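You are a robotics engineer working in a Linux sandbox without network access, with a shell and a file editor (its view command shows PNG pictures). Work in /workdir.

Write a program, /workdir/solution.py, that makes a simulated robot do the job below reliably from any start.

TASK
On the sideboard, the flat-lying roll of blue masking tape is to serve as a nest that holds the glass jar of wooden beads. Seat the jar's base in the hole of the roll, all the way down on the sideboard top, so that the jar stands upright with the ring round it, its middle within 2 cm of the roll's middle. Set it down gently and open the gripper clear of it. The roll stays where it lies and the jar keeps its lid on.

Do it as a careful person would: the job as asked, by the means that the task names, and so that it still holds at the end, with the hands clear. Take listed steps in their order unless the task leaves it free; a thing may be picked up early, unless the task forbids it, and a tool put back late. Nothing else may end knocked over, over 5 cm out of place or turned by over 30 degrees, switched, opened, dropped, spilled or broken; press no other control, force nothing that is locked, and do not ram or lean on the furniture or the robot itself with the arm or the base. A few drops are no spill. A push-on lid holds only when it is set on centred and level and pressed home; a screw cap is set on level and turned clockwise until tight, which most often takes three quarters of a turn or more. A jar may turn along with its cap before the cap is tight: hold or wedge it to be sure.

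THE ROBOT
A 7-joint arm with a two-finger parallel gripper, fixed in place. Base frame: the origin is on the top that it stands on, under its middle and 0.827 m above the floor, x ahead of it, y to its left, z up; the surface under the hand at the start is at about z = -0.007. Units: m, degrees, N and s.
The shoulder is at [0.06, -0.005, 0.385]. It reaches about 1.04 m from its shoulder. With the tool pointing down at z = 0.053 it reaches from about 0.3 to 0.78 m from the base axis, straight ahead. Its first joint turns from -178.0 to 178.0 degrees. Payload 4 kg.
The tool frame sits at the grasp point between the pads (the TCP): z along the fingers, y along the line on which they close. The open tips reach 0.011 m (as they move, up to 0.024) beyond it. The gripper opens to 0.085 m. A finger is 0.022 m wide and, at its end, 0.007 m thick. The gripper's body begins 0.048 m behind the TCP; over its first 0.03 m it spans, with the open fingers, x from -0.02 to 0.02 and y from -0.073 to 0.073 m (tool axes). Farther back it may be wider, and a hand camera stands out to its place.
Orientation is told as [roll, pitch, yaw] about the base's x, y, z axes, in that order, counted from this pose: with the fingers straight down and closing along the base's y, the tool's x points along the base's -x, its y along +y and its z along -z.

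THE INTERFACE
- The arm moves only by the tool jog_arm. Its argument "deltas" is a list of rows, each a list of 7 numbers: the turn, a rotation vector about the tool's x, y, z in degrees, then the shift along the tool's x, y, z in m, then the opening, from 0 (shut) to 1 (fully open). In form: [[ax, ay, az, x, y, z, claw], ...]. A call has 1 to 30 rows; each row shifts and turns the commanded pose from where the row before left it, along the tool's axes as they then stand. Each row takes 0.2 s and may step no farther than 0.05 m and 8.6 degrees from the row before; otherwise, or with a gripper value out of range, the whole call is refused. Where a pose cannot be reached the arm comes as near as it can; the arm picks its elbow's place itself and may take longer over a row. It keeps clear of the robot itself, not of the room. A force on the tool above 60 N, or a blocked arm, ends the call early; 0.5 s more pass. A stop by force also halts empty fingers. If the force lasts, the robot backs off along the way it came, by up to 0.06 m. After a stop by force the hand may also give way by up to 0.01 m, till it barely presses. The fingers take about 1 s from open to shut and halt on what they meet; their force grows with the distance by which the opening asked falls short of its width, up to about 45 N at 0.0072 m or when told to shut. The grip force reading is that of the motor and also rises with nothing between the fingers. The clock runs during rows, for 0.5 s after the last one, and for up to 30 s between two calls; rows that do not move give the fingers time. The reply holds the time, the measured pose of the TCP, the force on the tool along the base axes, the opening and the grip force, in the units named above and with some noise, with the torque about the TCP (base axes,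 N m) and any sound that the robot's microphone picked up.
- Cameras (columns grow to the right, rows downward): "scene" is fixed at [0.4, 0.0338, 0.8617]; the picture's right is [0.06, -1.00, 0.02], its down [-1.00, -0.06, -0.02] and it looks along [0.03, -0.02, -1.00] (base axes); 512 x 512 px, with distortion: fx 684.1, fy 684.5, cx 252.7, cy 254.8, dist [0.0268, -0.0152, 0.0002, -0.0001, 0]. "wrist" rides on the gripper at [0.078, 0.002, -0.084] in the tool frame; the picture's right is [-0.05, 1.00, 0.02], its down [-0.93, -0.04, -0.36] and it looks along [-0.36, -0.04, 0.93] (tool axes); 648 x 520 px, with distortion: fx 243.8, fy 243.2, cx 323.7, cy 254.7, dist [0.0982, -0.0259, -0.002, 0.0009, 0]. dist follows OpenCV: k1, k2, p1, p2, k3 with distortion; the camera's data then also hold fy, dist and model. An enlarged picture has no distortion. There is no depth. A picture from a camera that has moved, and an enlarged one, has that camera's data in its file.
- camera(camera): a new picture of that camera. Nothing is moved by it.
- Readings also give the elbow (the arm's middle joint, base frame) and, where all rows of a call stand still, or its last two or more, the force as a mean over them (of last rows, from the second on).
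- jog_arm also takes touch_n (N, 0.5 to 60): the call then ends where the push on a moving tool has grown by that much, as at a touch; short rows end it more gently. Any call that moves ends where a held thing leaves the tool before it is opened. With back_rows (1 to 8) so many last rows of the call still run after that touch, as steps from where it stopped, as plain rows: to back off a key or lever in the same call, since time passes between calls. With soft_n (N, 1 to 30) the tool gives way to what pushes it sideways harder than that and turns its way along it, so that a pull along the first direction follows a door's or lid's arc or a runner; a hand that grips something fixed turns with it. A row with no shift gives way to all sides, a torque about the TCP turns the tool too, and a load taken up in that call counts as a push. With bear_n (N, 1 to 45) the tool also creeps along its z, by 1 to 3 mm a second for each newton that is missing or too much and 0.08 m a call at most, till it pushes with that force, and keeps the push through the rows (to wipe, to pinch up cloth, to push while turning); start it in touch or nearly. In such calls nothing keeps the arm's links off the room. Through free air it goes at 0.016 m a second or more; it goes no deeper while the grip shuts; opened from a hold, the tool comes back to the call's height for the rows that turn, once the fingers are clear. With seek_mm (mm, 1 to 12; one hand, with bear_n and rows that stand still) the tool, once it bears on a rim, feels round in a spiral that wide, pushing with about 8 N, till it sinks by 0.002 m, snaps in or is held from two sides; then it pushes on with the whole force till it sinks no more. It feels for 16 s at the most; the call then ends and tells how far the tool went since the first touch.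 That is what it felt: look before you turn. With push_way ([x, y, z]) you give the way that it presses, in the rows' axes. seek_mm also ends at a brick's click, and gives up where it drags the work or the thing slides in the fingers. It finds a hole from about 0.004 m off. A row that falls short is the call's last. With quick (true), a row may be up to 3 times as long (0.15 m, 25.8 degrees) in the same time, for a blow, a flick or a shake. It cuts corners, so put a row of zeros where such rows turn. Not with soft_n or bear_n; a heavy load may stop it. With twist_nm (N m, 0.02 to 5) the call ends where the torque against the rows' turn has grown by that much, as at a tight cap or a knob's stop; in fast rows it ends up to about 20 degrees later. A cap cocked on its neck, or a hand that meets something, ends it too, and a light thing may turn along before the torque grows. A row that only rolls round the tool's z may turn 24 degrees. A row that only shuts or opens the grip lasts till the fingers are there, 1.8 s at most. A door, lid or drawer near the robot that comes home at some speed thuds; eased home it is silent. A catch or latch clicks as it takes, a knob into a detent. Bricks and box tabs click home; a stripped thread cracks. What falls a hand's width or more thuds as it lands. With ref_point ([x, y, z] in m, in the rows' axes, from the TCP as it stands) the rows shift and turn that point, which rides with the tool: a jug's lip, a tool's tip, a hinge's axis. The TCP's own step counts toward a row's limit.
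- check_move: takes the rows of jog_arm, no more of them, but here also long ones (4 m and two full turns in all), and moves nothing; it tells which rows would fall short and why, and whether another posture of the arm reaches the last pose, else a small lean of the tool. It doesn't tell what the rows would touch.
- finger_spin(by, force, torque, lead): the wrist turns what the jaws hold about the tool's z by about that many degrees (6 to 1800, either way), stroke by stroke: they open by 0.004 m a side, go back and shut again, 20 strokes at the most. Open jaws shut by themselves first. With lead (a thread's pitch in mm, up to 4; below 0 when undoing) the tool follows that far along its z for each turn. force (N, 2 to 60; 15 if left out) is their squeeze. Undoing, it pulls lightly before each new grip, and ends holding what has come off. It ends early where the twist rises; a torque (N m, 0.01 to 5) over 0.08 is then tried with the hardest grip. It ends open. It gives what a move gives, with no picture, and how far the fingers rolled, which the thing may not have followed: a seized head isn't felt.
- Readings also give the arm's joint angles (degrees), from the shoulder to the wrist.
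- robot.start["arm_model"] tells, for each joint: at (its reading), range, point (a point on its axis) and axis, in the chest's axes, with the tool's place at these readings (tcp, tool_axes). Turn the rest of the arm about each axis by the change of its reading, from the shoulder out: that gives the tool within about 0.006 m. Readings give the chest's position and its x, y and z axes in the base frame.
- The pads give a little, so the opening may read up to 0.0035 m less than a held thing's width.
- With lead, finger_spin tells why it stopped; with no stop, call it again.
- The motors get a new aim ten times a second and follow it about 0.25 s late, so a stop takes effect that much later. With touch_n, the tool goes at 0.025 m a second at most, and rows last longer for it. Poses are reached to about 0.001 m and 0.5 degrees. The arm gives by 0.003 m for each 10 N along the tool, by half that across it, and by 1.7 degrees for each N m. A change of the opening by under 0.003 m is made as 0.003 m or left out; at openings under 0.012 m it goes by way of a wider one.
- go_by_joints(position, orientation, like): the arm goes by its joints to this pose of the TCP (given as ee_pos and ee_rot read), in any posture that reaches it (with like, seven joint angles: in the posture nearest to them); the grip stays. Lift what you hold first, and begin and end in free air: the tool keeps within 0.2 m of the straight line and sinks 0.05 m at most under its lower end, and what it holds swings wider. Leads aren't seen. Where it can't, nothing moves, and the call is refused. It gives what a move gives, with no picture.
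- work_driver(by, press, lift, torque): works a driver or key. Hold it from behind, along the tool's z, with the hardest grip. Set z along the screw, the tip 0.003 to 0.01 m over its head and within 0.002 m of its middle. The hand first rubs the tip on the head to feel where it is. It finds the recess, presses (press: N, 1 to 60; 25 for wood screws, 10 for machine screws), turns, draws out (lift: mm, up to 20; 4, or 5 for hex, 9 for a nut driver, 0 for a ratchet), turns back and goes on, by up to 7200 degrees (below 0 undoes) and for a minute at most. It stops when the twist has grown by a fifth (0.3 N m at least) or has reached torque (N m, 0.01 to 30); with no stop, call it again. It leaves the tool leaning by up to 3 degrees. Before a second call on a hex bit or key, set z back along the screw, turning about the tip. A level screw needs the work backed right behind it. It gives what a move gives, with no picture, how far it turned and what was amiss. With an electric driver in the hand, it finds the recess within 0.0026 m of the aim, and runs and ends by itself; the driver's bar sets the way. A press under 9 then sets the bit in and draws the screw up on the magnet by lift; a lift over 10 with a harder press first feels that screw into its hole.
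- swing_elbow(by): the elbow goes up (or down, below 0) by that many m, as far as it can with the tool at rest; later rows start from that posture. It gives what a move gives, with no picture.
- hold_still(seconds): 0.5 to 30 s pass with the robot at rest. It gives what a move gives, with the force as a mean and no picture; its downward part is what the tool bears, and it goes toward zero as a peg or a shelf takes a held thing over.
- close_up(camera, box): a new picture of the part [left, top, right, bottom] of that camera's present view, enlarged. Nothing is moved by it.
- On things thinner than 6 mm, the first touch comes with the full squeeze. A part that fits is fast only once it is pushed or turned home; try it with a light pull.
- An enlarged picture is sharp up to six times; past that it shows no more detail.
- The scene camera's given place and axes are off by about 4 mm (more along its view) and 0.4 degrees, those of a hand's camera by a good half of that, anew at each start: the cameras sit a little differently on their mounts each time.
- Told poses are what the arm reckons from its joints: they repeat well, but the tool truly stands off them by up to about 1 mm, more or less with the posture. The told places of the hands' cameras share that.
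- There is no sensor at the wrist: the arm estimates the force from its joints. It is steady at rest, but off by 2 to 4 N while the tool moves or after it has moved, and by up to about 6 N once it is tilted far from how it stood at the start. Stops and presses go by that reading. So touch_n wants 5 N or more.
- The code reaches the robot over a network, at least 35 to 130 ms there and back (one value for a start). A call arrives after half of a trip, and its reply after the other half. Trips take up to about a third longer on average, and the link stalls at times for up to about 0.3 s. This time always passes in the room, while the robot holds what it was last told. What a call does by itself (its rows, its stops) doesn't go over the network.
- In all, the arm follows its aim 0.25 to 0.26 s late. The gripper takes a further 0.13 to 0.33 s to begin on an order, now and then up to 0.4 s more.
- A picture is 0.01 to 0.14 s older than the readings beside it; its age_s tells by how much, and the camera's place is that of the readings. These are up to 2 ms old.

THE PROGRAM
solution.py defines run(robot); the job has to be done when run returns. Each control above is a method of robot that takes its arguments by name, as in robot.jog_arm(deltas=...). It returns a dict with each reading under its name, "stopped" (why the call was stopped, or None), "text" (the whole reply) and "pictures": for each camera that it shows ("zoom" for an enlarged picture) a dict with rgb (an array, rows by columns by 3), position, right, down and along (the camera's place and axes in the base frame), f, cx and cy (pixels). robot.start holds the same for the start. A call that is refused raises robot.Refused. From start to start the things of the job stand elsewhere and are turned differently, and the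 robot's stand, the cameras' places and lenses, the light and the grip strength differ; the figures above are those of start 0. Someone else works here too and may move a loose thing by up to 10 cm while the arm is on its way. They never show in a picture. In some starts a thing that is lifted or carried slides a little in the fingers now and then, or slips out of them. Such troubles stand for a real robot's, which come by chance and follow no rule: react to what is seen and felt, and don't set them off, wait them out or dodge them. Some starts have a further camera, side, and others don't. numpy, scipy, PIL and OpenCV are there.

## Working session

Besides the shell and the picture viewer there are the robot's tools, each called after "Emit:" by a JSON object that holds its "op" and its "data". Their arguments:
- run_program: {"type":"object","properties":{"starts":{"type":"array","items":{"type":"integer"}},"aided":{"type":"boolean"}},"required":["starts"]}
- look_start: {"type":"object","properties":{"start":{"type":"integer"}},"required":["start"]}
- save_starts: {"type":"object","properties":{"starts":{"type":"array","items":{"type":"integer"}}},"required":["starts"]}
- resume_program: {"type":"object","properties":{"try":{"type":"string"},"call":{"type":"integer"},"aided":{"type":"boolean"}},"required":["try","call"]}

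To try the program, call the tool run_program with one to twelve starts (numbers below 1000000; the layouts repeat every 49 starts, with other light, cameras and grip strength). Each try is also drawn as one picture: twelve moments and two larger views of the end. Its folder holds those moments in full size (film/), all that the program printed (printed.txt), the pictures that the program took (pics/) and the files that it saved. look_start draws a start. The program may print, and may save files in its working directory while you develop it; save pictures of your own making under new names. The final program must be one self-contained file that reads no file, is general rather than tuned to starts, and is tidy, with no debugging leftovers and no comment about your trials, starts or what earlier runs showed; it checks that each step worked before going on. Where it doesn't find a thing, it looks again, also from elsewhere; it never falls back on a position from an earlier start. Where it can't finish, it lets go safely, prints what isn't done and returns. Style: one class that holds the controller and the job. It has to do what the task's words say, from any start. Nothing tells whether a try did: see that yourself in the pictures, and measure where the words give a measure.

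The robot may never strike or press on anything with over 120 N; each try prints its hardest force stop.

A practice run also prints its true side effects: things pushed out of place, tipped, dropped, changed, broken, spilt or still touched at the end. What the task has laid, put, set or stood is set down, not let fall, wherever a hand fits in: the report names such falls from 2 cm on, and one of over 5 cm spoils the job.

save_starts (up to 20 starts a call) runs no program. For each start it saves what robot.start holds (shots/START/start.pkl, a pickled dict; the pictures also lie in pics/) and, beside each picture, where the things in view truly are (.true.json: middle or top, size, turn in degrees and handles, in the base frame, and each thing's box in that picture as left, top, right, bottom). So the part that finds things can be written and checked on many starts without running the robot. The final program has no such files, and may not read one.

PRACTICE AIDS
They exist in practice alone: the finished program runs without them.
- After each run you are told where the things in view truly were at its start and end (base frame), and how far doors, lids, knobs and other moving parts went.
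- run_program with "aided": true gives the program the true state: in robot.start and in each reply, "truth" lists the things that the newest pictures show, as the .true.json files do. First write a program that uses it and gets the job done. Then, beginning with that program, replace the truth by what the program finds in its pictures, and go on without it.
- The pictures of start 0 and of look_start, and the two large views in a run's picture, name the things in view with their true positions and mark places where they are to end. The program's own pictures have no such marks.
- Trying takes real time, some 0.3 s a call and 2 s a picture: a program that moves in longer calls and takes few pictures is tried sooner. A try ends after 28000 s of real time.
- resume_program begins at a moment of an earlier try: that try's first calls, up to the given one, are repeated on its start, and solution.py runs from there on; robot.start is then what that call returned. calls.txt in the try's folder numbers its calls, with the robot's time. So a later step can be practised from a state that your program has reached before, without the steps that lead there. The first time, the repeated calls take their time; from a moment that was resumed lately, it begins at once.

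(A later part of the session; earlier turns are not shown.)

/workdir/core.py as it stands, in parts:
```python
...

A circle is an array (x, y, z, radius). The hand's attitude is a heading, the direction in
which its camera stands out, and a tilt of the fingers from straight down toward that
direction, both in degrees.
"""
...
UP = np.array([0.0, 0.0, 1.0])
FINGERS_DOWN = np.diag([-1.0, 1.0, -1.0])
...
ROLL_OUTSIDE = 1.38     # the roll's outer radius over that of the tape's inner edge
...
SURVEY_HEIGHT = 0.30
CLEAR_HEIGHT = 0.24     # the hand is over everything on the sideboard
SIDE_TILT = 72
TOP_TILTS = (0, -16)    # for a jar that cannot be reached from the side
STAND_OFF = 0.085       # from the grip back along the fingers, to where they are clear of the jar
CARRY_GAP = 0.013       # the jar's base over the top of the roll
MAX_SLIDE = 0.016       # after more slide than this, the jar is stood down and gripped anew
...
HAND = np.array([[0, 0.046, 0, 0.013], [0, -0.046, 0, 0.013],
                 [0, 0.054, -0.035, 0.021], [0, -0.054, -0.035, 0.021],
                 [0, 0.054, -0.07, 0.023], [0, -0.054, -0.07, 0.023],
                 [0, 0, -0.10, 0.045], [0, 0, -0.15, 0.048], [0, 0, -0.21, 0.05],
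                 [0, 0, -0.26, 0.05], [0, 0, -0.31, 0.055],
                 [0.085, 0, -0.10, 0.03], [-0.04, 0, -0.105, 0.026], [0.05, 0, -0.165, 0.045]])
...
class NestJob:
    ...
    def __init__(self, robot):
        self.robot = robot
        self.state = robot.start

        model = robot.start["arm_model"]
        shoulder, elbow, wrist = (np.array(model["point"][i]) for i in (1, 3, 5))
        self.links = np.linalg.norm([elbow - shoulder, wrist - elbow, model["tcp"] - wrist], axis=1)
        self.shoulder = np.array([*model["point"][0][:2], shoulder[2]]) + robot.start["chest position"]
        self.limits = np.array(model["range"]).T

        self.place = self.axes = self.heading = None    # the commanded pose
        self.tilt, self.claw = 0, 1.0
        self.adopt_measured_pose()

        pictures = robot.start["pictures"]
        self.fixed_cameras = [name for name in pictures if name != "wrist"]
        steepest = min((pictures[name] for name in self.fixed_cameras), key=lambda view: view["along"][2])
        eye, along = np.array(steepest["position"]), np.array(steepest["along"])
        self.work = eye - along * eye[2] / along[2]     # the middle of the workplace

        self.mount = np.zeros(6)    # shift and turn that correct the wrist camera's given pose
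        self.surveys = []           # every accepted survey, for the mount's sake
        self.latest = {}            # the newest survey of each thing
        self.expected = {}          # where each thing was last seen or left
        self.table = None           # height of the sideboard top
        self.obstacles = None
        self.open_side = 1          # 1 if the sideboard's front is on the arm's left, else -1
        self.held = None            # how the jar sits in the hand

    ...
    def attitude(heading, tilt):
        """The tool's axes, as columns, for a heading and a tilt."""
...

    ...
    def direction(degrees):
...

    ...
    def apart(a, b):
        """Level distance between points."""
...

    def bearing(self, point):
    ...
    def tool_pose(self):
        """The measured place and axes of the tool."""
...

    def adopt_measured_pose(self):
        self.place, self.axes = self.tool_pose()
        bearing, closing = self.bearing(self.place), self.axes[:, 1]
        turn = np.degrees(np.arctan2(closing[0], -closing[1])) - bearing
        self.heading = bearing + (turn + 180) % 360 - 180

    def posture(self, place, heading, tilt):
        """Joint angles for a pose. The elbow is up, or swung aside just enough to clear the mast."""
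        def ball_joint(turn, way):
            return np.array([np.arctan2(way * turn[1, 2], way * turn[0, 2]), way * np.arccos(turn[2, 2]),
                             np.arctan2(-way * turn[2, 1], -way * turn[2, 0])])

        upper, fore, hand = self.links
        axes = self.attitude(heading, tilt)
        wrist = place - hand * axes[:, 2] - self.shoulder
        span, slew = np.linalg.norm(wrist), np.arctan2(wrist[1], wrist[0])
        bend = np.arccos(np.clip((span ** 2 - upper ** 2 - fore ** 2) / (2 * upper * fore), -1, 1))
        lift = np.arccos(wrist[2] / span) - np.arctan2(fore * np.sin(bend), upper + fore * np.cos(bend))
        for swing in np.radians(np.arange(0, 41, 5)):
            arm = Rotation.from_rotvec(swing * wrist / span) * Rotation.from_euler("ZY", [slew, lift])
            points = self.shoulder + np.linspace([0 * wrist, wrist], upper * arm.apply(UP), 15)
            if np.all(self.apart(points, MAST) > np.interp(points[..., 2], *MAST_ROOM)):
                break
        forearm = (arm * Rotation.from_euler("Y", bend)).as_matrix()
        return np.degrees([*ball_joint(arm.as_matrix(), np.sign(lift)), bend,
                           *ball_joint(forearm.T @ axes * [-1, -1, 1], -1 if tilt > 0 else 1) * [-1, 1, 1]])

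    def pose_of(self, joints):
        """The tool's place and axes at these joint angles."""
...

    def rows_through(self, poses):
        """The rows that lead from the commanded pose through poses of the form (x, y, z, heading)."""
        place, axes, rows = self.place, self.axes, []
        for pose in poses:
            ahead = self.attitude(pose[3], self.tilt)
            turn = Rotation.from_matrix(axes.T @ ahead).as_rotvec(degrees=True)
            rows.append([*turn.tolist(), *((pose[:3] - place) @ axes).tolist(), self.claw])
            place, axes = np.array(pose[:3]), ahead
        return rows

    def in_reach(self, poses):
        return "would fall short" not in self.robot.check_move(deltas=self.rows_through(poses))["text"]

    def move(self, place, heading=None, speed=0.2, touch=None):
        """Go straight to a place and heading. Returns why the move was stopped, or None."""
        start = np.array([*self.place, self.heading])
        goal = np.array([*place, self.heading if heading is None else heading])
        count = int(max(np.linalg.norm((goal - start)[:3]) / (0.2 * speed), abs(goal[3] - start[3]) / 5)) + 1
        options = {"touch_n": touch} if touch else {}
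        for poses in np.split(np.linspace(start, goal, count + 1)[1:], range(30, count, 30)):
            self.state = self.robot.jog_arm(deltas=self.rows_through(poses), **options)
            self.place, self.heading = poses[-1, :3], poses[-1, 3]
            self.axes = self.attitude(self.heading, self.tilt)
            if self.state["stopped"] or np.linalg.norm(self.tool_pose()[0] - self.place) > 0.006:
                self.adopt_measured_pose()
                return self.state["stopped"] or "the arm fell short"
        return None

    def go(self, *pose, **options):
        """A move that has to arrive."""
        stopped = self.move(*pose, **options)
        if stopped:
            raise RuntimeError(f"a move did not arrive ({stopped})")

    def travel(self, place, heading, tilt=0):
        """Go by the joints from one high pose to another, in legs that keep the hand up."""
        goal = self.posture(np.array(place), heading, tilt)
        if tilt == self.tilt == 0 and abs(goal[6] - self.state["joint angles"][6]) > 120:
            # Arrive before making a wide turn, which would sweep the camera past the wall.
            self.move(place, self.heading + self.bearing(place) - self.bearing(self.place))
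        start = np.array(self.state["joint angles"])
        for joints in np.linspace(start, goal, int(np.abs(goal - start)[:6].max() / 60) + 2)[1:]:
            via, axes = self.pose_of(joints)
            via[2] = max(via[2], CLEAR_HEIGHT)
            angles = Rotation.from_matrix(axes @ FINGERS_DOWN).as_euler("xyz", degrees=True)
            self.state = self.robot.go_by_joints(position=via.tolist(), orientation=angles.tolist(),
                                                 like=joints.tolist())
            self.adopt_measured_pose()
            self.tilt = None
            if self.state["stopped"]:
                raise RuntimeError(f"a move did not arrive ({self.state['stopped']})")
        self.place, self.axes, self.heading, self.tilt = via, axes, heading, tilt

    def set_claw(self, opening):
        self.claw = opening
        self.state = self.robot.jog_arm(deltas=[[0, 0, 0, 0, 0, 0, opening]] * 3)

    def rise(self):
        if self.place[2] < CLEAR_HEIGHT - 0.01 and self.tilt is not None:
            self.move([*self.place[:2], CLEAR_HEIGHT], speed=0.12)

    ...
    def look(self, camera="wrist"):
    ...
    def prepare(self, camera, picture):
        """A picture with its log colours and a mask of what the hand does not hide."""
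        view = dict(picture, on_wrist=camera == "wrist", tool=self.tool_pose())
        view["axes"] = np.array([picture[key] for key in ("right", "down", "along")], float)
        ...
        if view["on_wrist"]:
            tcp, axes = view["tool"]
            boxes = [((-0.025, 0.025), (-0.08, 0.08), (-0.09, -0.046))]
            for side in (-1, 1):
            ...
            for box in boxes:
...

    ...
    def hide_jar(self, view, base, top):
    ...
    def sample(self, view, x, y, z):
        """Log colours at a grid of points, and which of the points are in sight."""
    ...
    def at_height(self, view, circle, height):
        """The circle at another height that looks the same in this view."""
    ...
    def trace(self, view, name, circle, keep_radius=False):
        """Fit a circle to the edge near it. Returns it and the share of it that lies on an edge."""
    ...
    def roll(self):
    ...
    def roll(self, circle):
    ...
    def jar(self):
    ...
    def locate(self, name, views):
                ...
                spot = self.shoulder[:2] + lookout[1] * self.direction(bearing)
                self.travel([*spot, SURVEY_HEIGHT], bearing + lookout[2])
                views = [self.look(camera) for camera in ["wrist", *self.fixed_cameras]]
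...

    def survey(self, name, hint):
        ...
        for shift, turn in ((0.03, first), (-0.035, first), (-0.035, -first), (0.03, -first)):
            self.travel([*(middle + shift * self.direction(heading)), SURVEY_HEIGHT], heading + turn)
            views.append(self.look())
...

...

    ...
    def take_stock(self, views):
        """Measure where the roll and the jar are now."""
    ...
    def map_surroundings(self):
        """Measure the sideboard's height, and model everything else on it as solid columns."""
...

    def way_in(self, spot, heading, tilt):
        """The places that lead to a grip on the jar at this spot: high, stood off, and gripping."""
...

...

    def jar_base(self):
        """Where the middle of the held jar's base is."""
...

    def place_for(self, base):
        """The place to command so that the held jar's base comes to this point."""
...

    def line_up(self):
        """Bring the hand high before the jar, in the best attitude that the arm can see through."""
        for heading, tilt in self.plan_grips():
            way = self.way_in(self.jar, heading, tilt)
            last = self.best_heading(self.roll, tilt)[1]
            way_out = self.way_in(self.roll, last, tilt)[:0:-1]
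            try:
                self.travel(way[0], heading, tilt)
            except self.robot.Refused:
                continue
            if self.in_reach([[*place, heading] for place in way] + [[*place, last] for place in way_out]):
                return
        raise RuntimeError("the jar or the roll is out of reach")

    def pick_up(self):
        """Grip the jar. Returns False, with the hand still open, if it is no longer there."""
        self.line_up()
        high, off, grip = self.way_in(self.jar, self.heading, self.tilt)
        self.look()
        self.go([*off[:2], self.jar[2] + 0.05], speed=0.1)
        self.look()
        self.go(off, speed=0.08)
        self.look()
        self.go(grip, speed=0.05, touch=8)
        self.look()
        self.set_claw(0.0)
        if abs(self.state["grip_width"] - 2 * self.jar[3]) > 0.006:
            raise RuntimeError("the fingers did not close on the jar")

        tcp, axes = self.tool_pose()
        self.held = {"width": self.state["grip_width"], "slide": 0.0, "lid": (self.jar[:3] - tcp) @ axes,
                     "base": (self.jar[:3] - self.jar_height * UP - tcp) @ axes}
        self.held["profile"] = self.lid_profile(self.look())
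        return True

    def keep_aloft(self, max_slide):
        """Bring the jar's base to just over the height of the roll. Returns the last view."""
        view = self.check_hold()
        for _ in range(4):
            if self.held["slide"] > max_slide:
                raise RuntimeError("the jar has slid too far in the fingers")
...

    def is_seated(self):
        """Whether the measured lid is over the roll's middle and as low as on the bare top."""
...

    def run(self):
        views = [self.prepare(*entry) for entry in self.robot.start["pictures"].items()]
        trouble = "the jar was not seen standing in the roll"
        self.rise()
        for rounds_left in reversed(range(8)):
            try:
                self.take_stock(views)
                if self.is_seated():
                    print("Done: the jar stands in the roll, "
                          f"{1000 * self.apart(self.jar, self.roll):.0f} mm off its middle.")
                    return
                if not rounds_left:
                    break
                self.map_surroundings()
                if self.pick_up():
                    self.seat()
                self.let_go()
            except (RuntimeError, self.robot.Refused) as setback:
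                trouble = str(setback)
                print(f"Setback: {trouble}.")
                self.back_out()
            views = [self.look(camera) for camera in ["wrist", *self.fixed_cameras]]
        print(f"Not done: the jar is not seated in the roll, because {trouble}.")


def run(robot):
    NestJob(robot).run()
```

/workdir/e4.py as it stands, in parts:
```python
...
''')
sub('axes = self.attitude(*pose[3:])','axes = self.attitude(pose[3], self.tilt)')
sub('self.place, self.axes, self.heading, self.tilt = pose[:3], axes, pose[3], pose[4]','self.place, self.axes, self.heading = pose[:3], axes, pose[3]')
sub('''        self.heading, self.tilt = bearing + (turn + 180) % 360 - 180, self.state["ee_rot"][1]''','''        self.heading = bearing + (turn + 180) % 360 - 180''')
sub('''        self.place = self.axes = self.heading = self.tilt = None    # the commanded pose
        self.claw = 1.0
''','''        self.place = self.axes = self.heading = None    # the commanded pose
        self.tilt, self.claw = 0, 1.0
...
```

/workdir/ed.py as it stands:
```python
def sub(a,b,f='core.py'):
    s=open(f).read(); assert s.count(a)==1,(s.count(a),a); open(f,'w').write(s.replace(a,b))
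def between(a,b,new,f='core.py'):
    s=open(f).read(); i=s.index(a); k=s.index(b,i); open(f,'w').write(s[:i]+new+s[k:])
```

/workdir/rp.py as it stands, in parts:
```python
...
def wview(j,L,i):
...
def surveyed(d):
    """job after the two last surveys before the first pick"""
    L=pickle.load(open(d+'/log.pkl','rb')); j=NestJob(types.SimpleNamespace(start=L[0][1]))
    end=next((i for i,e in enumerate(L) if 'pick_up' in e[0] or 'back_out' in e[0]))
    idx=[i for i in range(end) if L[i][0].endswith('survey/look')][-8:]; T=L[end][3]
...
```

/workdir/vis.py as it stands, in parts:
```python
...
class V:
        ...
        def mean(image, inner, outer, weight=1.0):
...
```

View /workdir/pics/a.png

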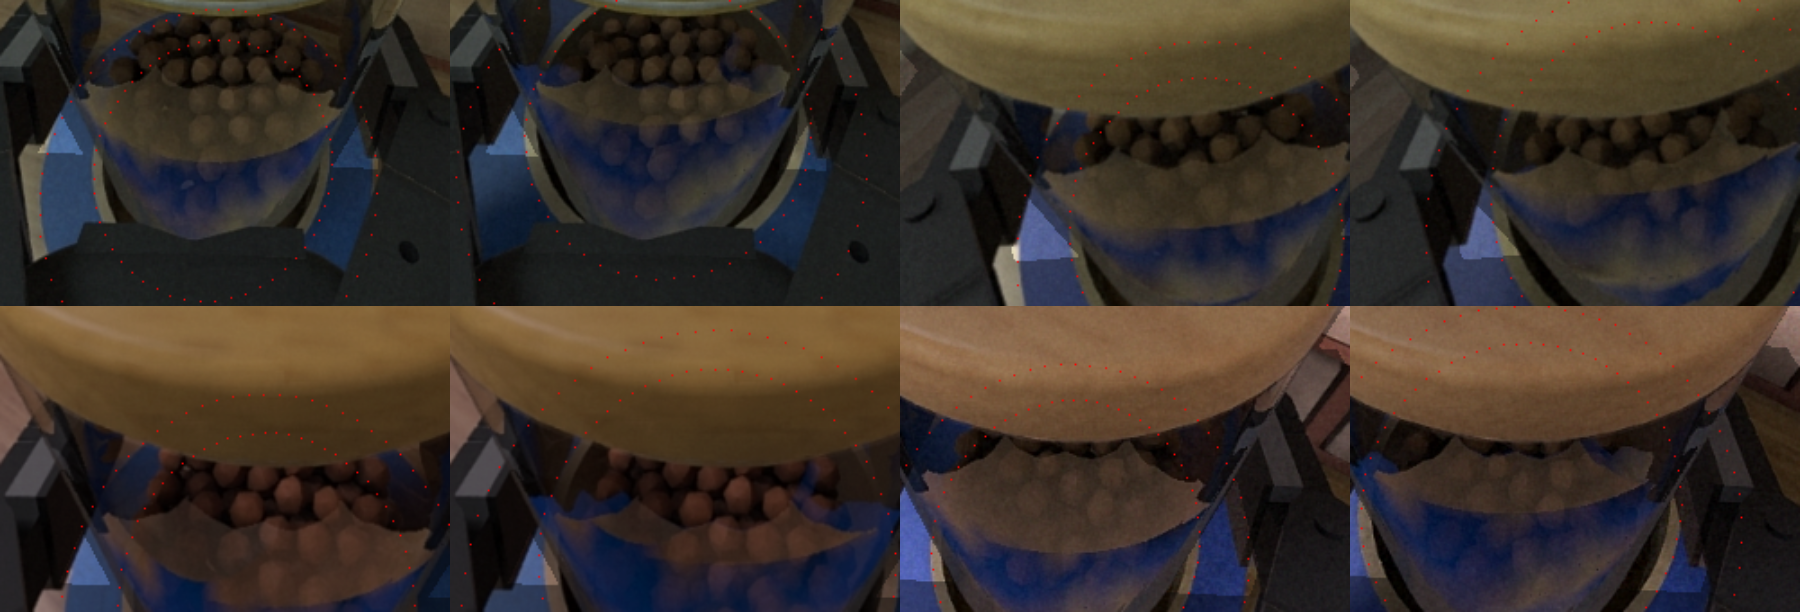

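```bash
cd /workdir && cp core.py core_mid.py && cat > e7.py <<'E'
from ed import *
sub('''SIDE_TILT = 72
TOP_TILTS = (0, -16)    # for a jar that cannot be reached from the side
''','''CLEAR_TILT = 55         # the hand's tilt at that height, which the wrist can still bend to
GRIP_TILT = 72
''')
sub('''        self.place = self.axes = self.heading = None    # the commanded pose
        self.tilt, self.claw = 0, 1.0
''','''        self.place = self.axes = self.heading = self.tilt = None    # the commanded pose
        self.claw = 1.0
''')
sub('''        self.heading = bearing + (turn + 180) % 360 - 180''','''        self.heading, self.tilt = bearing + (turn + 180) % 360 - 180, self.state["ee_rot"][1]''')
sub('''A circle is an array (x, y, z, radius). The hand's attitude is a heading, the direction in
which its camera stands out, and a tilt of the fingers from straight down toward that
direction, both in degrees.''','''A circle is an array (x, y, z, radius). A pose is (x, y, z, heading, tilt): the heading is the
direction in which the hand's camera stands out, and the tilt turns the fingers from straight
down toward that direction, both in degrees.''')
between('    def rows_through(self','    def go(self','''    def rows_through(self, poses):
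        """The rows that lead from the commanded pose through these poses."""
        place, axes, rows = self.place, self.axes, []
        for pose in np.array(poses):
            ahead = self.attitude(*pose[3:])
            turn = Rotation.from_matrix(axes.T @ ahead).as_rotvec(degrees=True)
            rows.append([*turn.tolist(), *((pose[:3] - place) @ axes).tolist(), self.claw])
            place, axes = pose[:3], ahead
        return rows

    def in_reach(self, poses):
        return "would fall short" not in self.robot.check_move(deltas=self.rows_through(poses))["text"]

    def move(self, pose, speed=0.2, touch=None):
        """Go straight to a pose, or to just a place. Returns why the move was stopped, or None."""
        start = np.array([*self.place, self.heading, self.tilt])
        goal = np.array([*pose, *start[len(pose):]])
        shift, turn = (np.linalg.norm(part) for part in np.split(goal - start, [3]))
        count = int(max(shift / (0.2 * speed), turn / 5)) + 1
        options = {"touch_n": touch} if touch else {}
        for poses in np.split(np.linspace(start, goal, count + 1)[1:], range(30, count, 30)):
            self.state = self.robot.jog_arm(deltas=self.rows_through(poses), **options)
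            self.adopt(poses[-1])
            if self.state["stopped"] or np.linalg.norm(self.tool_pose()[0] - self.place) > 0.006:
                self.adopt_measured_pose()
                return self.state["stopped"] or "the arm fell short"
        return None

''')
sub('''    def go(self, *pose, **options):
        """A move that has to arrive."""
        stopped = self.move(*pose, **options)''','''    def go(self, pose, **options):
        """A move that has to arrive."""
        stopped = self.move(pose, **options)''')
sub('''    def adopt_measured_pose(self):''','''    def adopt(self, pose):
        self.place, (self.heading, self.tilt) = np.array(pose[:3]), pose[3:]
        self.axes = self.attitude(self.heading, self.tilt)

    def adopt_measured_pose(self):''')
sub('''    def posture(self, place, heading, tilt):''','''    def posture(self, pose):''')
sub('''        axes = self.attitude(heading, tilt)
        wrist = place - hand * axes[:, 2] - self.shoulder''','''        axes = self.attitude(*pose[3:])
        wrist = pose[:3] - hand * axes[:, 2] - self.shoulder''')
sub('''        forearm = (arm * Rotation.from_euler("Y", bend)).as_matrix()
        return np.degrees([*ball_joint(arm.as_matrix(), np.sign(lift)), bend,
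                           *ball_joint(forearm.T @ axes * [-1, -1, 1], -1 if tilt > 0 else 1) * [-1, 1, 1]])''',
'''        forearm = (arm * Rotation.from_euler("Y", bend)).as_matrix()
        wrist_way = -1 if pose[4] > 0 else 1    # bent back, it keeps a tilted hand's last joint in range
        return np.degrees([*ball_joint(arm.as_matrix(), np.sign(lift)), bend,
                           *ball_joint(forearm.T @ axes * [-1, -1, 1], wrist_way) * [-1, 1, 1]])''')
between('    def travel(self','    def set_claw','''    def travel(self, pose):
        """Go by the joints from one high pose to another, in legs that keep the hand up."""
        goal = self.posture(pose)
        if pose[4] == 0 and self.axes[2, 2] < -0.999 and abs(goal[6] - self.state["joint angles"][6]) > 120:
            # Arrive before making a wide turn, which would sweep the camera past the wall.
            self.move([*pose[:3], self.heading + self.bearing(pose) - self.bearing(self.place)])
        start = np.array(self.state["joint angles"])
        for joints in np.linspace(start, goal, int(np.abs(goal - start)[:6].max() / 60) + 2)[1:]:
            via, axes = self.pose_of(joints)
            via[2] = max(via[2], CLEAR_HEIGHT)
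            angles = Rotation.from_matrix(axes @ FINGERS_DOWN).as_euler("xyz", degrees=True)
            self.state = self.robot.go_by_joints(position=via.tolist(), orientation=angles.tolist(),
                                                 like=joints.tolist())
            self.adopt_measured_pose()
            if self.state["stopped"]:
                raise RuntimeError(f"a move did not arrive ({self.state['stopped']})")
        self.adopt(pose)

''')
sub('''        if self.place[2] < CLEAR_HEIGHT - 0.01 and self.tilt is not None:
            self.move([*self.place[:2], CLEAR_HEIGHT], speed=0.12)''','''        if self.place[2] < CLEAR_HEIGHT - 0.01:
            self.move([*self.place[:2], CLEAR_HEIGHT, self.heading, min(self.tilt, CLEAR_TILT)], speed=0.1)''')
sub('self.travel([*spot, SURVEY_HEIGHT], bearing + lookout[2])','self.travel([*spot, SURVEY_HEIGHT, bearing + lookout[2], 0])')
sub('SURVEY_HEIGHT], heading + turn)','SURVEY_HEIGHT, heading + turn, 0])')
sub('boxes = [((-0.025, 0.025), (-0.08, 0.08), (-0.09, -0.046))]','boxes = [((-0.02, 0.02), (-0.08, 0.08), (-0.09, -0.048))]')
between('    def way_in(self','    def jar_base(self):','''    def way_in(self, spot, heading):
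        """The poses that lead to a grip on the jar at this spot: high, stood off, and gripping."""
        # The TCP stops just short of the jar's axis, for the palm's sake, and so low that a
        # sliding jar meets the sideboard before its lid meets the pads.
        grip = np.append(spot[:2] - 0.003 * self.direction(heading), self.jar[2] - 0.55 * self.jar_height)
        off = grip - STAND_OFF * self.attitude(heading, GRIP_TILT)[:, 2]
        return np.array([[*off[:2], CLEAR_HEIGHT, heading, CLEAR_TILT],
                         [*off, heading, GRIP_TILT], [*grip, heading, GRIP_TILT]])

    def clearance(self, pose):
        """The least gap between the hand, with any jar in it, and the things around."""
        axes = self.attitude(*pose[3:])
        balls = np.c_[pose[:3] + HAND[:, :3] @ axes.T, HAND[:, 3]]
        outside = np.c_[self.apart(balls, self.roll) - ROLL_OUTSIDE * self.roll[3], balls[:, 2] - self.roll[2]]
        to_roll = np.linalg.norm(np.maximum(outside, 0), axis=1) - balls[:, 3]
        if self.held:
            base = pose[:3] + axes @ self.held["base"]
            balls = np.vstack([balls, [[*(base + up * UP), self.jar[3]]
                                       for up in np.linspace(0.02, self.jar_height, 5)]])
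        gaps = self.obstacles.query(balls[:, :3], distance_upper_bound=0.12)[0] - balls[:, 3]
        return min(gaps.min(), 4 * to_roll.min(), 0.06)     # the roll is known better than the rest

    def headings(self, spot):
        """A few distinct headings that reach the jar at a spot, those with most room first."""
        low, high = self.limits + [[4], [-4]]
        options = []
        for turn in range(30, 176, 5):
            heading = self.bearing(spot) - self.open_side * turn
            way = self.way_in(spot, heading)
            joints = np.array([self.posture(pose) for pose in way])
            stretch = max(50 - joints[:, 3].min(), 0)
            if stretch < 28 and np.all((low < joints) & (joints < high)):
                tight = max(0.045 - min(self.clearance(pose) for pose in way[1:]), 0) / 0.015
                options.append((tight ** 2 + (abs(turn - 70) + stretch) / 150, heading))
        chosen = []
        for _, heading in sorted(options):
            if all(abs(heading - other) > 12 for other in chosen):
                chosen.append(heading)
        return chosen[:4]

    def route_cost(self, start, via, end):
        """A route's length, plus a penalty for where it is tight for a carried or a sunken jar."""
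        poses = np.vstack([np.linspace(start, via, 9), np.linspace(via, end, 9)])
        sunk = [0, 0, self.roll[2] + CARRY_GAP - self.table, 0, 0]
        gaps = np.array([[self.clearance(pose), self.clearance(pose - sunk)] for pose in poses])
        tight = np.maximum([0.025, 0.005] - gaps, 0) @ [10, 1]
        return round(self.apart(start, via) + self.apart(via, end) + tight.max() + tight.mean(), 3)

    def plan_route(self, spot):
        """Poses that take the jar to over a spot, past the things around."""
        for heading in self.headings(spot):
            _, off, grip = self.way_in(spot, heading)
            end = grip + [0, 0, self.roll[2] + CARRY_GAP - self.table, 0, 0]
            start = np.array([*self.place[:2], end[2], self.heading, GRIP_TILT])
            across = np.array([start[1] - end[1], end[0] - start[0], 0, 0, 0]) / max(self.apart(start, end), 1e-6)
            vias = [start + (end - start) * [along, along, 0, turned, 0] + aside * across
                    for aside in (0, 0.02, -0.02, 0.04, -0.04, 0.07, -0.07, 0.11, -0.11)
                    for along, turned in ((0.5, 0.5), (0.25, 0), (0.25, 0.5), (0.75, 0.5), (0.75, 1))]
            via = vias[np.argmin([self.route_cost(start, via, end) for via in vias])]
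            if self.in_reach([start, via, end, grip, off]):
                return via, end
        raise RuntimeError("the place for the jar is out of reach")

    # ---------------------------------------------------- the jar in the hand

    def sight_lid(self, view, middle, deepest):
        """The lid's middle, going by its size in one close view, or None if it is not near this one."""
        eye = self.eye(view)[0]
        fits = [self.trace(view, "jar", [*(middle - drop * UP), self.jar[3]], keep_radius=True)
                for drop in np.arange(-0.008, deepest, 0.002)]
        circle, share = max(fits, key=lambda fit: fit[1])
        for _ in range(2):
            circle, share = self.trace(view, "jar", circle)
            circle = self.at_height(view, circle, eye[2] + (circle[2] - eye[2]) * self.jar[3] / circle[3])
        return circle[:3] if share > 0.35 else None

    def has_jar(self):
        return self.held is not None and self.state["grip_width"] > self.held["width"] - 0.008

    def check_hold(self):
        """Make sure of the grip and measure how the jar has moved in it. Returns the view taken."""
        if not self.has_jar():
            raise RuntimeError("the jar slipped out of the fingers")
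        view = self.look()
        tcp, axes = view["tool"]
        unmoved = tcp + axes @ self.held["lid"]
        lid = self.sight_lid(view, unmoved, 0.06)
        self.held["upright"] = lid is not None and self.apart(lid, unmoved) < 0.004
        if lid is not None:
            self.held["slide"] = unmoved[2] - lid[2]
        self.expected["jar"] = base = self.jar_base()
        self.hide_jar(view, base, base[2] + self.jar_height)
        return view

''')
between('    def line_up(self):','    def is_seated(self):','''    def line_up(self):
        """Bring the hand high before the jar. Returns the poses that lead on to the grip."""
        for heading in self.headings(self.jar):
            high, off, grip = self.way_in(self.jar, heading)
            try:
                self.travel(high)
            except self.robot.Refused:
                continue
            if self.in_reach([off, grip]):
                return (high + off) / 2, off, (off + grip) / 2, grip
        raise RuntimeError("the jar is out of reach")

    def check_jar(self):
        """Make sure that the jar stands where it was measured. Returns its lid's middle as seen."""
        lid = self.sight_lid(self.look(), self.jar[:3], 0.008)
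        if lid is None or self.apart(lid, self.jar) > 0.008:
            raise RuntimeError("the jar is no longer seen where it was measured")
        return lid

    def pick_up(self):
        """Close in on the jar step by step, and grip it."""
        for pose in self.line_up():
            self.check_jar()
            self.go(pose, speed=0.05, touch=8)
        self.check_jar()
        self.set_claw(0.0)
        if abs(self.state["grip_width"] - 2 * self.jar[3]) > 0.006:
            raise RuntimeError("the fingers did not close on the jar")
        tcp, axes = self.tool_pose()
        self.held = {"width": self.state["grip_width"], "slide": 0.0, "upright": True,
                     "lid": (self.check_jar() - tcp) @ axes,
                     "base": (self.jar[:3] - self.jar_height * UP - tcp) @ axes}

    def keep_aloft(self, strict=True):
        """Bring the jar's base to just over the height of the roll. Returns the last view."""
        for _ in range(5):
            view = self.check_hold()
            if strict and not (self.held["upright"] and self.held["slide"] < MAX_SLIDE):
                raise RuntimeError("the jar has slipped in the fingers")
            missing = self.roll[2] + CARRY_GAP - self.jar_base()[2]
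            if missing < 0.004:
                return view
            self.go(self.place + missing * UP, speed=0.05)
        raise RuntimeError("the jar keeps sliding")

    def gap_to_roll(self, spot):
        """The level gap between the roll and the jar, if the jar were at this spot."""
        return self.apart(spot, self.roll) - ROLL_OUTSIDE * self.roll[3] - self.jar[3]

    def carry(self, spot, strict=True):
        """Take the jar to over a spot in stages, short ones at the roll, checking the hold."""
        route = self.plan_route(spot)
        view = self.keep_aloft(strict)
        for goal in route:
            share = 0
            while share < 1:
                here = np.array([*self.place, self.heading, self.tilt])
                stage = np.clip(self.gap_to_roll(self.jar_base()) - 0.005, 0.017, 0.12)
                left = self.apart(here, goal)
                share = 1 if left < stage + 0.004 else stage / left
                self.go(here + share * (goal - here) * [1, 1, 0, 1, 1], speed=0.08)
                view = self.keep_aloft(strict)
        return view

    def check_roll(self, view):
        """Make sure that the roll shows on both sides of the jar, and follow it if it has shifted."""
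        for side in (-1, 1):
            outward = self.direction(self.heading + side * np.linspace(95, 120, 9))
            x, y = (self.roll[i] + np.outer(outward[i], [1.12, 1.18, 1.24]) * self.roll[3] for i in (0, 1))
            red, _, blue = cv2.split(self.sample(view, x, y, self.roll[2])[0])
            if np.median(blue - red) < 0.15:
                del self.expected["roll"]
                raise RuntimeError("the roll is no longer seen where it was measured")
        circle, share = self.trace(view, "roll", self.roll, keep_radius=True)
        if share > 0.12 and self.apart(circle, self.roll) > 0.004:
            self.roll = circle

    def lower(self):
        """Lower the jar slowly until it bears on something. Returns whether that is the sideboard."""
        self.move(self.place_for([*self.jar_base()[:2], self.table - 0.008]), speed=0.012, touch=6)
        self.check_hold()
        return abs(self.jar_base()[2] - self.table) < 0.005

    def seat(self):
        """Carry the jar to the roll and lower it through the hole, down to the sideboard."""
        view = self.carry(self.roll)
        for nudge, turn in ((0, 0), (0.003, 0), (0.003, 180), (0.003, 90), (0.003, 270)):
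            self.check_roll(view)
            aim = self.roll[:2] + nudge * self.direction(self.heading + turn)
            for gap in (0.009, 0.005):
                self.move(self.place_for([*aim, self.roll[2] + gap]), speed=0.02, touch=8)
            if self.lower():
                return
            view = self.keep_aloft()
        raise RuntimeError("the jar would not go into the roll")

    def free_spot(self):
        """The nearest place known to be bare, on the way back to where the jar was picked up."""
        if "roll" in self.expected:
            for spot in np.linspace(self.jar_base()[:2], self.jar[:2], 25):
                if self.gap_to_roll(spot) > 0.008 and self.clearance(self.way_in(spot, self.heading)[2]) > 0.012:
                    return spot
        return self.jar[:2]

    def stand_down(self):
        """After a setback, stand the jar on the sideboard if it is still held."""
        try:
            if self.has_jar() and self.jar_base()[2] > self.table + 0.005:
                spot = self.free_spot()
                if self.apart(spot, self.jar_base()) > 0.003:
                    self.carry(spot, strict=False)
        finally:
            for _ in range(3):
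                if not self.has_jar() or self.lower():
                    break

    def let_go(self):
        """Open the fingers, draw them back from round the jar, and raise the hand."""
        self.held = None
        self.set_claw(1.0)
        if self.state["grip_width"] < 0.082:
            self.state = self.robot.hold_still(seconds=1.0)
        if "jar" in self.latest and self.place[2] < self.jar[2]:
            back = max(STAND_OFF - self.apart(self.place, self.expected["jar"]), 0)
            self.move(self.place - back * self.axes[:, 2], speed=0.06)
        self.rise()

''')
between('    def run(self):','\n\ndef run(robot)','''    def run(self):
        setbacks = (RuntimeError, self.robot.Refused)
        views = [self.prepare(*entry) for entry in self.robot.start["pictures"].items()]
        trouble = "the jar was not seen standing in the roll"
        self.rise()
        for rounds_left in reversed(range(8)):
            try:
                self.take_stock(views)
                if self.is_seated():
                    print("Done: the jar stands in the roll, "
                          f"{1000 * self.apart(self.jar, self.roll):.0f} mm off its middle.")
                    return
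                if not rounds_left:
                    break
                self.map_surroundings()
                self.pick_up()
                self.seat()
                self.let_go()
            except setbacks as setback:
                trouble = str(setback)
                print(f"Setback: {trouble}.")
                for step in (self.stand_down, self.let_go):
                    try:
                        step()
                    except setbacks as further:
                        print(f"While backing out: {further}.")
            views = [self.look(camera) for camera in ["wrist", *self.fixed_cameras]]
        print(f"Not done: the jar is not seated in the roll, because {trouble}.")
''')
E
grep -q "def sight_lid" core.py || python e7.py; grep -n "SIDE_TILT\|best_heading\|lid_profile\|back_out" core.py; sed -i "s/'pick_up' in e\[0\] or 'back_out' in e\[0\]/'pick_up' in e[0] or 'let_go' in e[0]/" rp.py; python - <<'E'
from rp import *
for d in ('runs/009_start10','runs/010_start4','runs/010_start16','runs/010_start8','runs/010_start31','runs/010_start32'):
    j,L,T=surveyed(d); j.map_surroundings(); print(d,j.open_side,np.array(j.headings(j.jar))-j.bearing(j.jar),np.array(j.headings(j.roll))-j.bearing(j.roll))
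    if d[-2]=='3': continue
    k=max(i for i,e in enumerate(L) if e[0]=='seat/lower/move'); i=max(i for i in range(k) if 'check_hold' in L[i][0])
    v=wview(j,L,i); J=L[i][3]['bead jar']; base=np.array([*J['centre'][:2],J['foot_top_z'][0]-.003]); j.hide_jar(v,base,base[2]+j.jar_height)
    c,q=j.trace(v,'roll',j.roll,True); print('   roll',(c-j.roll)[:2]*1e3,q); j.check_roll(v)
E
cat core.py shim.py > solution.py
```

```text
runs/009_start10 1 [-70. -55. -85. -40.] [-80. -65. -50. -35.]
   roll [0. 0.] 0.0
runs/010_start4 1 [ -70.  -85. -100. -115.] [-50. -35.]
   roll [0. 0.] 0.0
runs/010_start16 1 [ -70.  -85. -100. -115.] [-70. -85. -55. -40.]
   roll [0. 0.] 0.0
runs/010_start8 1 [-95. -80. -65. -50.] [-70. -55. -40.]
   roll [-0.2   0.43] 0.20833333333333334
runs/010_start31 1 [-115. -100.  -85.  -70.] [-75. -90. -60. -45.]
runs/010_start32 1 [-70. -85. -55. -40.] [-70. -55. -40.]
```

Emit:
{"op": "run_program", "data": {"starts": [31], "aided": true}}

```text
start 31: the program ran to its end; ended at 238 s after 169 calls; force stops 0; side effects: none; picture: runs/013_start31/film.png
truly, at the start (base frame, m): bead jar middle [0.097, 0.268, 0.059], turned 38.0 degrees; notions chest top right drawer middle [0.481, 0.342, 0.152], slid to 0.0 (shut 0.0, open 0.115); notions chest middle right drawer middle [0.481, 0.342, 0.089], slid to 0.0 (shut 0.0, open 0.115); notions chest middle [0.527, 0.385, 0.097], turned -41.0 degrees; notions chest top left drawer middle [0.564, 0.436, 0.152], slid to 0.0 (shut 0.0, open 0.115); notions chest bottom right drawer middle [0.481, 0.342, 0.027], slid to 0.0 (shut 0.0, open 0.115); small bowl middle [0.312, 0.223, 0.042], turned -50.0 degrees; notions chest middle left drawer middle [0.564, 0.436, 0.089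], slid to 0.0 (shut 0.0, open 0.115); kitchen scale middle [0.311, 0.224, 0.009], turned -140.0 degrees; notions chest bottom left drawer middle [0.564, 0.436, 0.027], slid to 0.0 (shut 0.0, open 0.115); masking tape middle [0.37, 0.46, 0.012], turned -42.0 degrees; kitchen scale tare button middle [0.209, 0.256, 0.019], slid to -0.0 (shut 0.0, open 0.002); lid middle [0.097, 0.268, 0.121], turned 38.0 degrees
truly, at the end (base frame, m): bead jar middle [0.37, 0.46, 0.059], turned 37.0 degrees; lid middle [0.37, 0.46, 0.121], turned 37.0 degrees; notions chest top right drawer middle [0.481, 0.342, 0.152], slid to 0.0 (shut 0.0, open 0.115); notions chest top left drawer middle [0.564, 0.436, 0.152], slid to 0.0 (shut 0.0, open 0.115); notions chest middle right drawer middle [0.481, 0.342, 0.089], slid to 0.0 (shut 0.0, open 0.115); masking tape middle [0.37, 0.46, 0.012], turned -42.0 degrees; notions chest middle [0.527, 0.385, 0.097], turned -41.0 degrees; notions chest middle left drawer middle [0.564, 0.436, 0.089], slid to 0.0 (shut 0.0, open 0.115); notions chest bottom right drawer middle [0.481, 0.342, 0.027], slid to 0.0 (shut 0.0, open 0.115); notions chest bottom left drawer middle [0.564, 0.436, 0.027], slid to 0.0 (shut 0.0, open 0.115); small bowl middle [0.312, 0.223, 0.042], turned -50.0 degrees; kitchen scale tare button middle [0.209, 0.256, 0.019], slid to -0.0 (shut 0.0, open 0.002); kitchen scale middle [0.311, 0.224, 0.009], turned -140.0 degrees
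truly, parts that move: notions chest top right drawer slides from 0 (shut) to 115 (open) mm: 0 at the start, 0 to 0 on the way, 0 at the end; notions chest middle right drawer slides from 0 (shut) to 115 (open) mm: 0 at the start, 0 to 0 on the way, 0 at the end; notions chest top left drawer slides from 0 (shut) to 115 (open) mm: 0 at the start, 0 to 0 on the way, 0 at the end; notions chest bottom right drawer slides from 0 (shut) to 115 (open) mm: 0 at the start, 0 to 0 on the way, 0 at the end; notions chest middle left drawer slides from 0 (shut) to 115 (open) mm: 0 at the start, 0 to 0 on the way, 0 at the end; notions chest bottom left drawer slides from 0 (shut) to 115 (open) mm: 0 at the start, 0 to 0 on the way, 0 at the end; kitchen scale tare button slides from 0 (shut) to 2 (open) mm: -0 at the start, -0 to -0 on the way, -0 at the end; top sideboard drawer slides from 0 (shut) to 321 (open) mm: 0 at the start, 0 to 0 on the way, 0 at the end
Setback: the jar has slipped in the fingers.
Setback: the jar has slipped in the fingers.
Done: the jar stands in the roll, 1 mm off its middle.
```

```bash
cd /workdir && ls && ls runs && wc -l core.py shim.py && python t9.py runs/013_start31
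```

```text
aided_probe.py
core.py
core_mid.py
core_top.py
e1.py
e2.py
e3.py
e4.py
e5.py
e6.py
e7.py
ed.py
pics
probe.py
probe2.py
rp.py
runs
shim.py
shots
solution.py
start0
t1.py
t10.py
t11.py
t2.py
t3.py
t4.py
t5.py
t6.py
t7.py
t8.py
t9.py
tr2.py
trace.py
util.py
vis.py
003_start7
004_start0
004_start16
004_start17
004_start21
004_start23
004_start4
005_start10
005_start17
005_start31
005_start4
006_start15
007_start0
007_start10
007_start21
007_start23
007_start26
007_start31
008_start10
008_start26
008_start32
008_start4
009_start10
010_start16
010_start31
010_start32
010_start4
010_start8
011_start31
012_start31
013_start31
  854 core.py
   27 shim.py
  881 total
runs/013_start31
  grip 32 53.3 64.2 tilt 72.0 [ 100   84  -26   87 -132  -96  -11]
   37 seat/carry/keep_aloft 55.6 w 0.0718 g 8.7 slide 29 est 29.4 J [0.097, 0.268, 0.068] 0 off [ 2.2 -1.5]
   39 stand_down/lower 57.7 w 0.0718 g 62.5 slide 29 est None J [0.097, 0.268, 0.059] 0 off [ 2.2 -1.7]
  grip 79 124.0 63.7 tilt 72.0 [ 100   84  -25   87 -132  -96  -11]
   86 seat/carry/keep_aloft 128.5 w 0.0707 g 61.4 slide 39 est 40.0 J [0.185, 0.35, 0.06] 2 off [ 0.2 -0.3]
   88 stand_down/lower 130.0 w 0.0707 g 60.7 slide 39 est None J [0.185, 0.351, 0.06] 2 off [ 0.2 -0.1]
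  grip 128 194.5 64.5 tilt 72.0 [  99   84  -23  105 -101  -92  -12]
```

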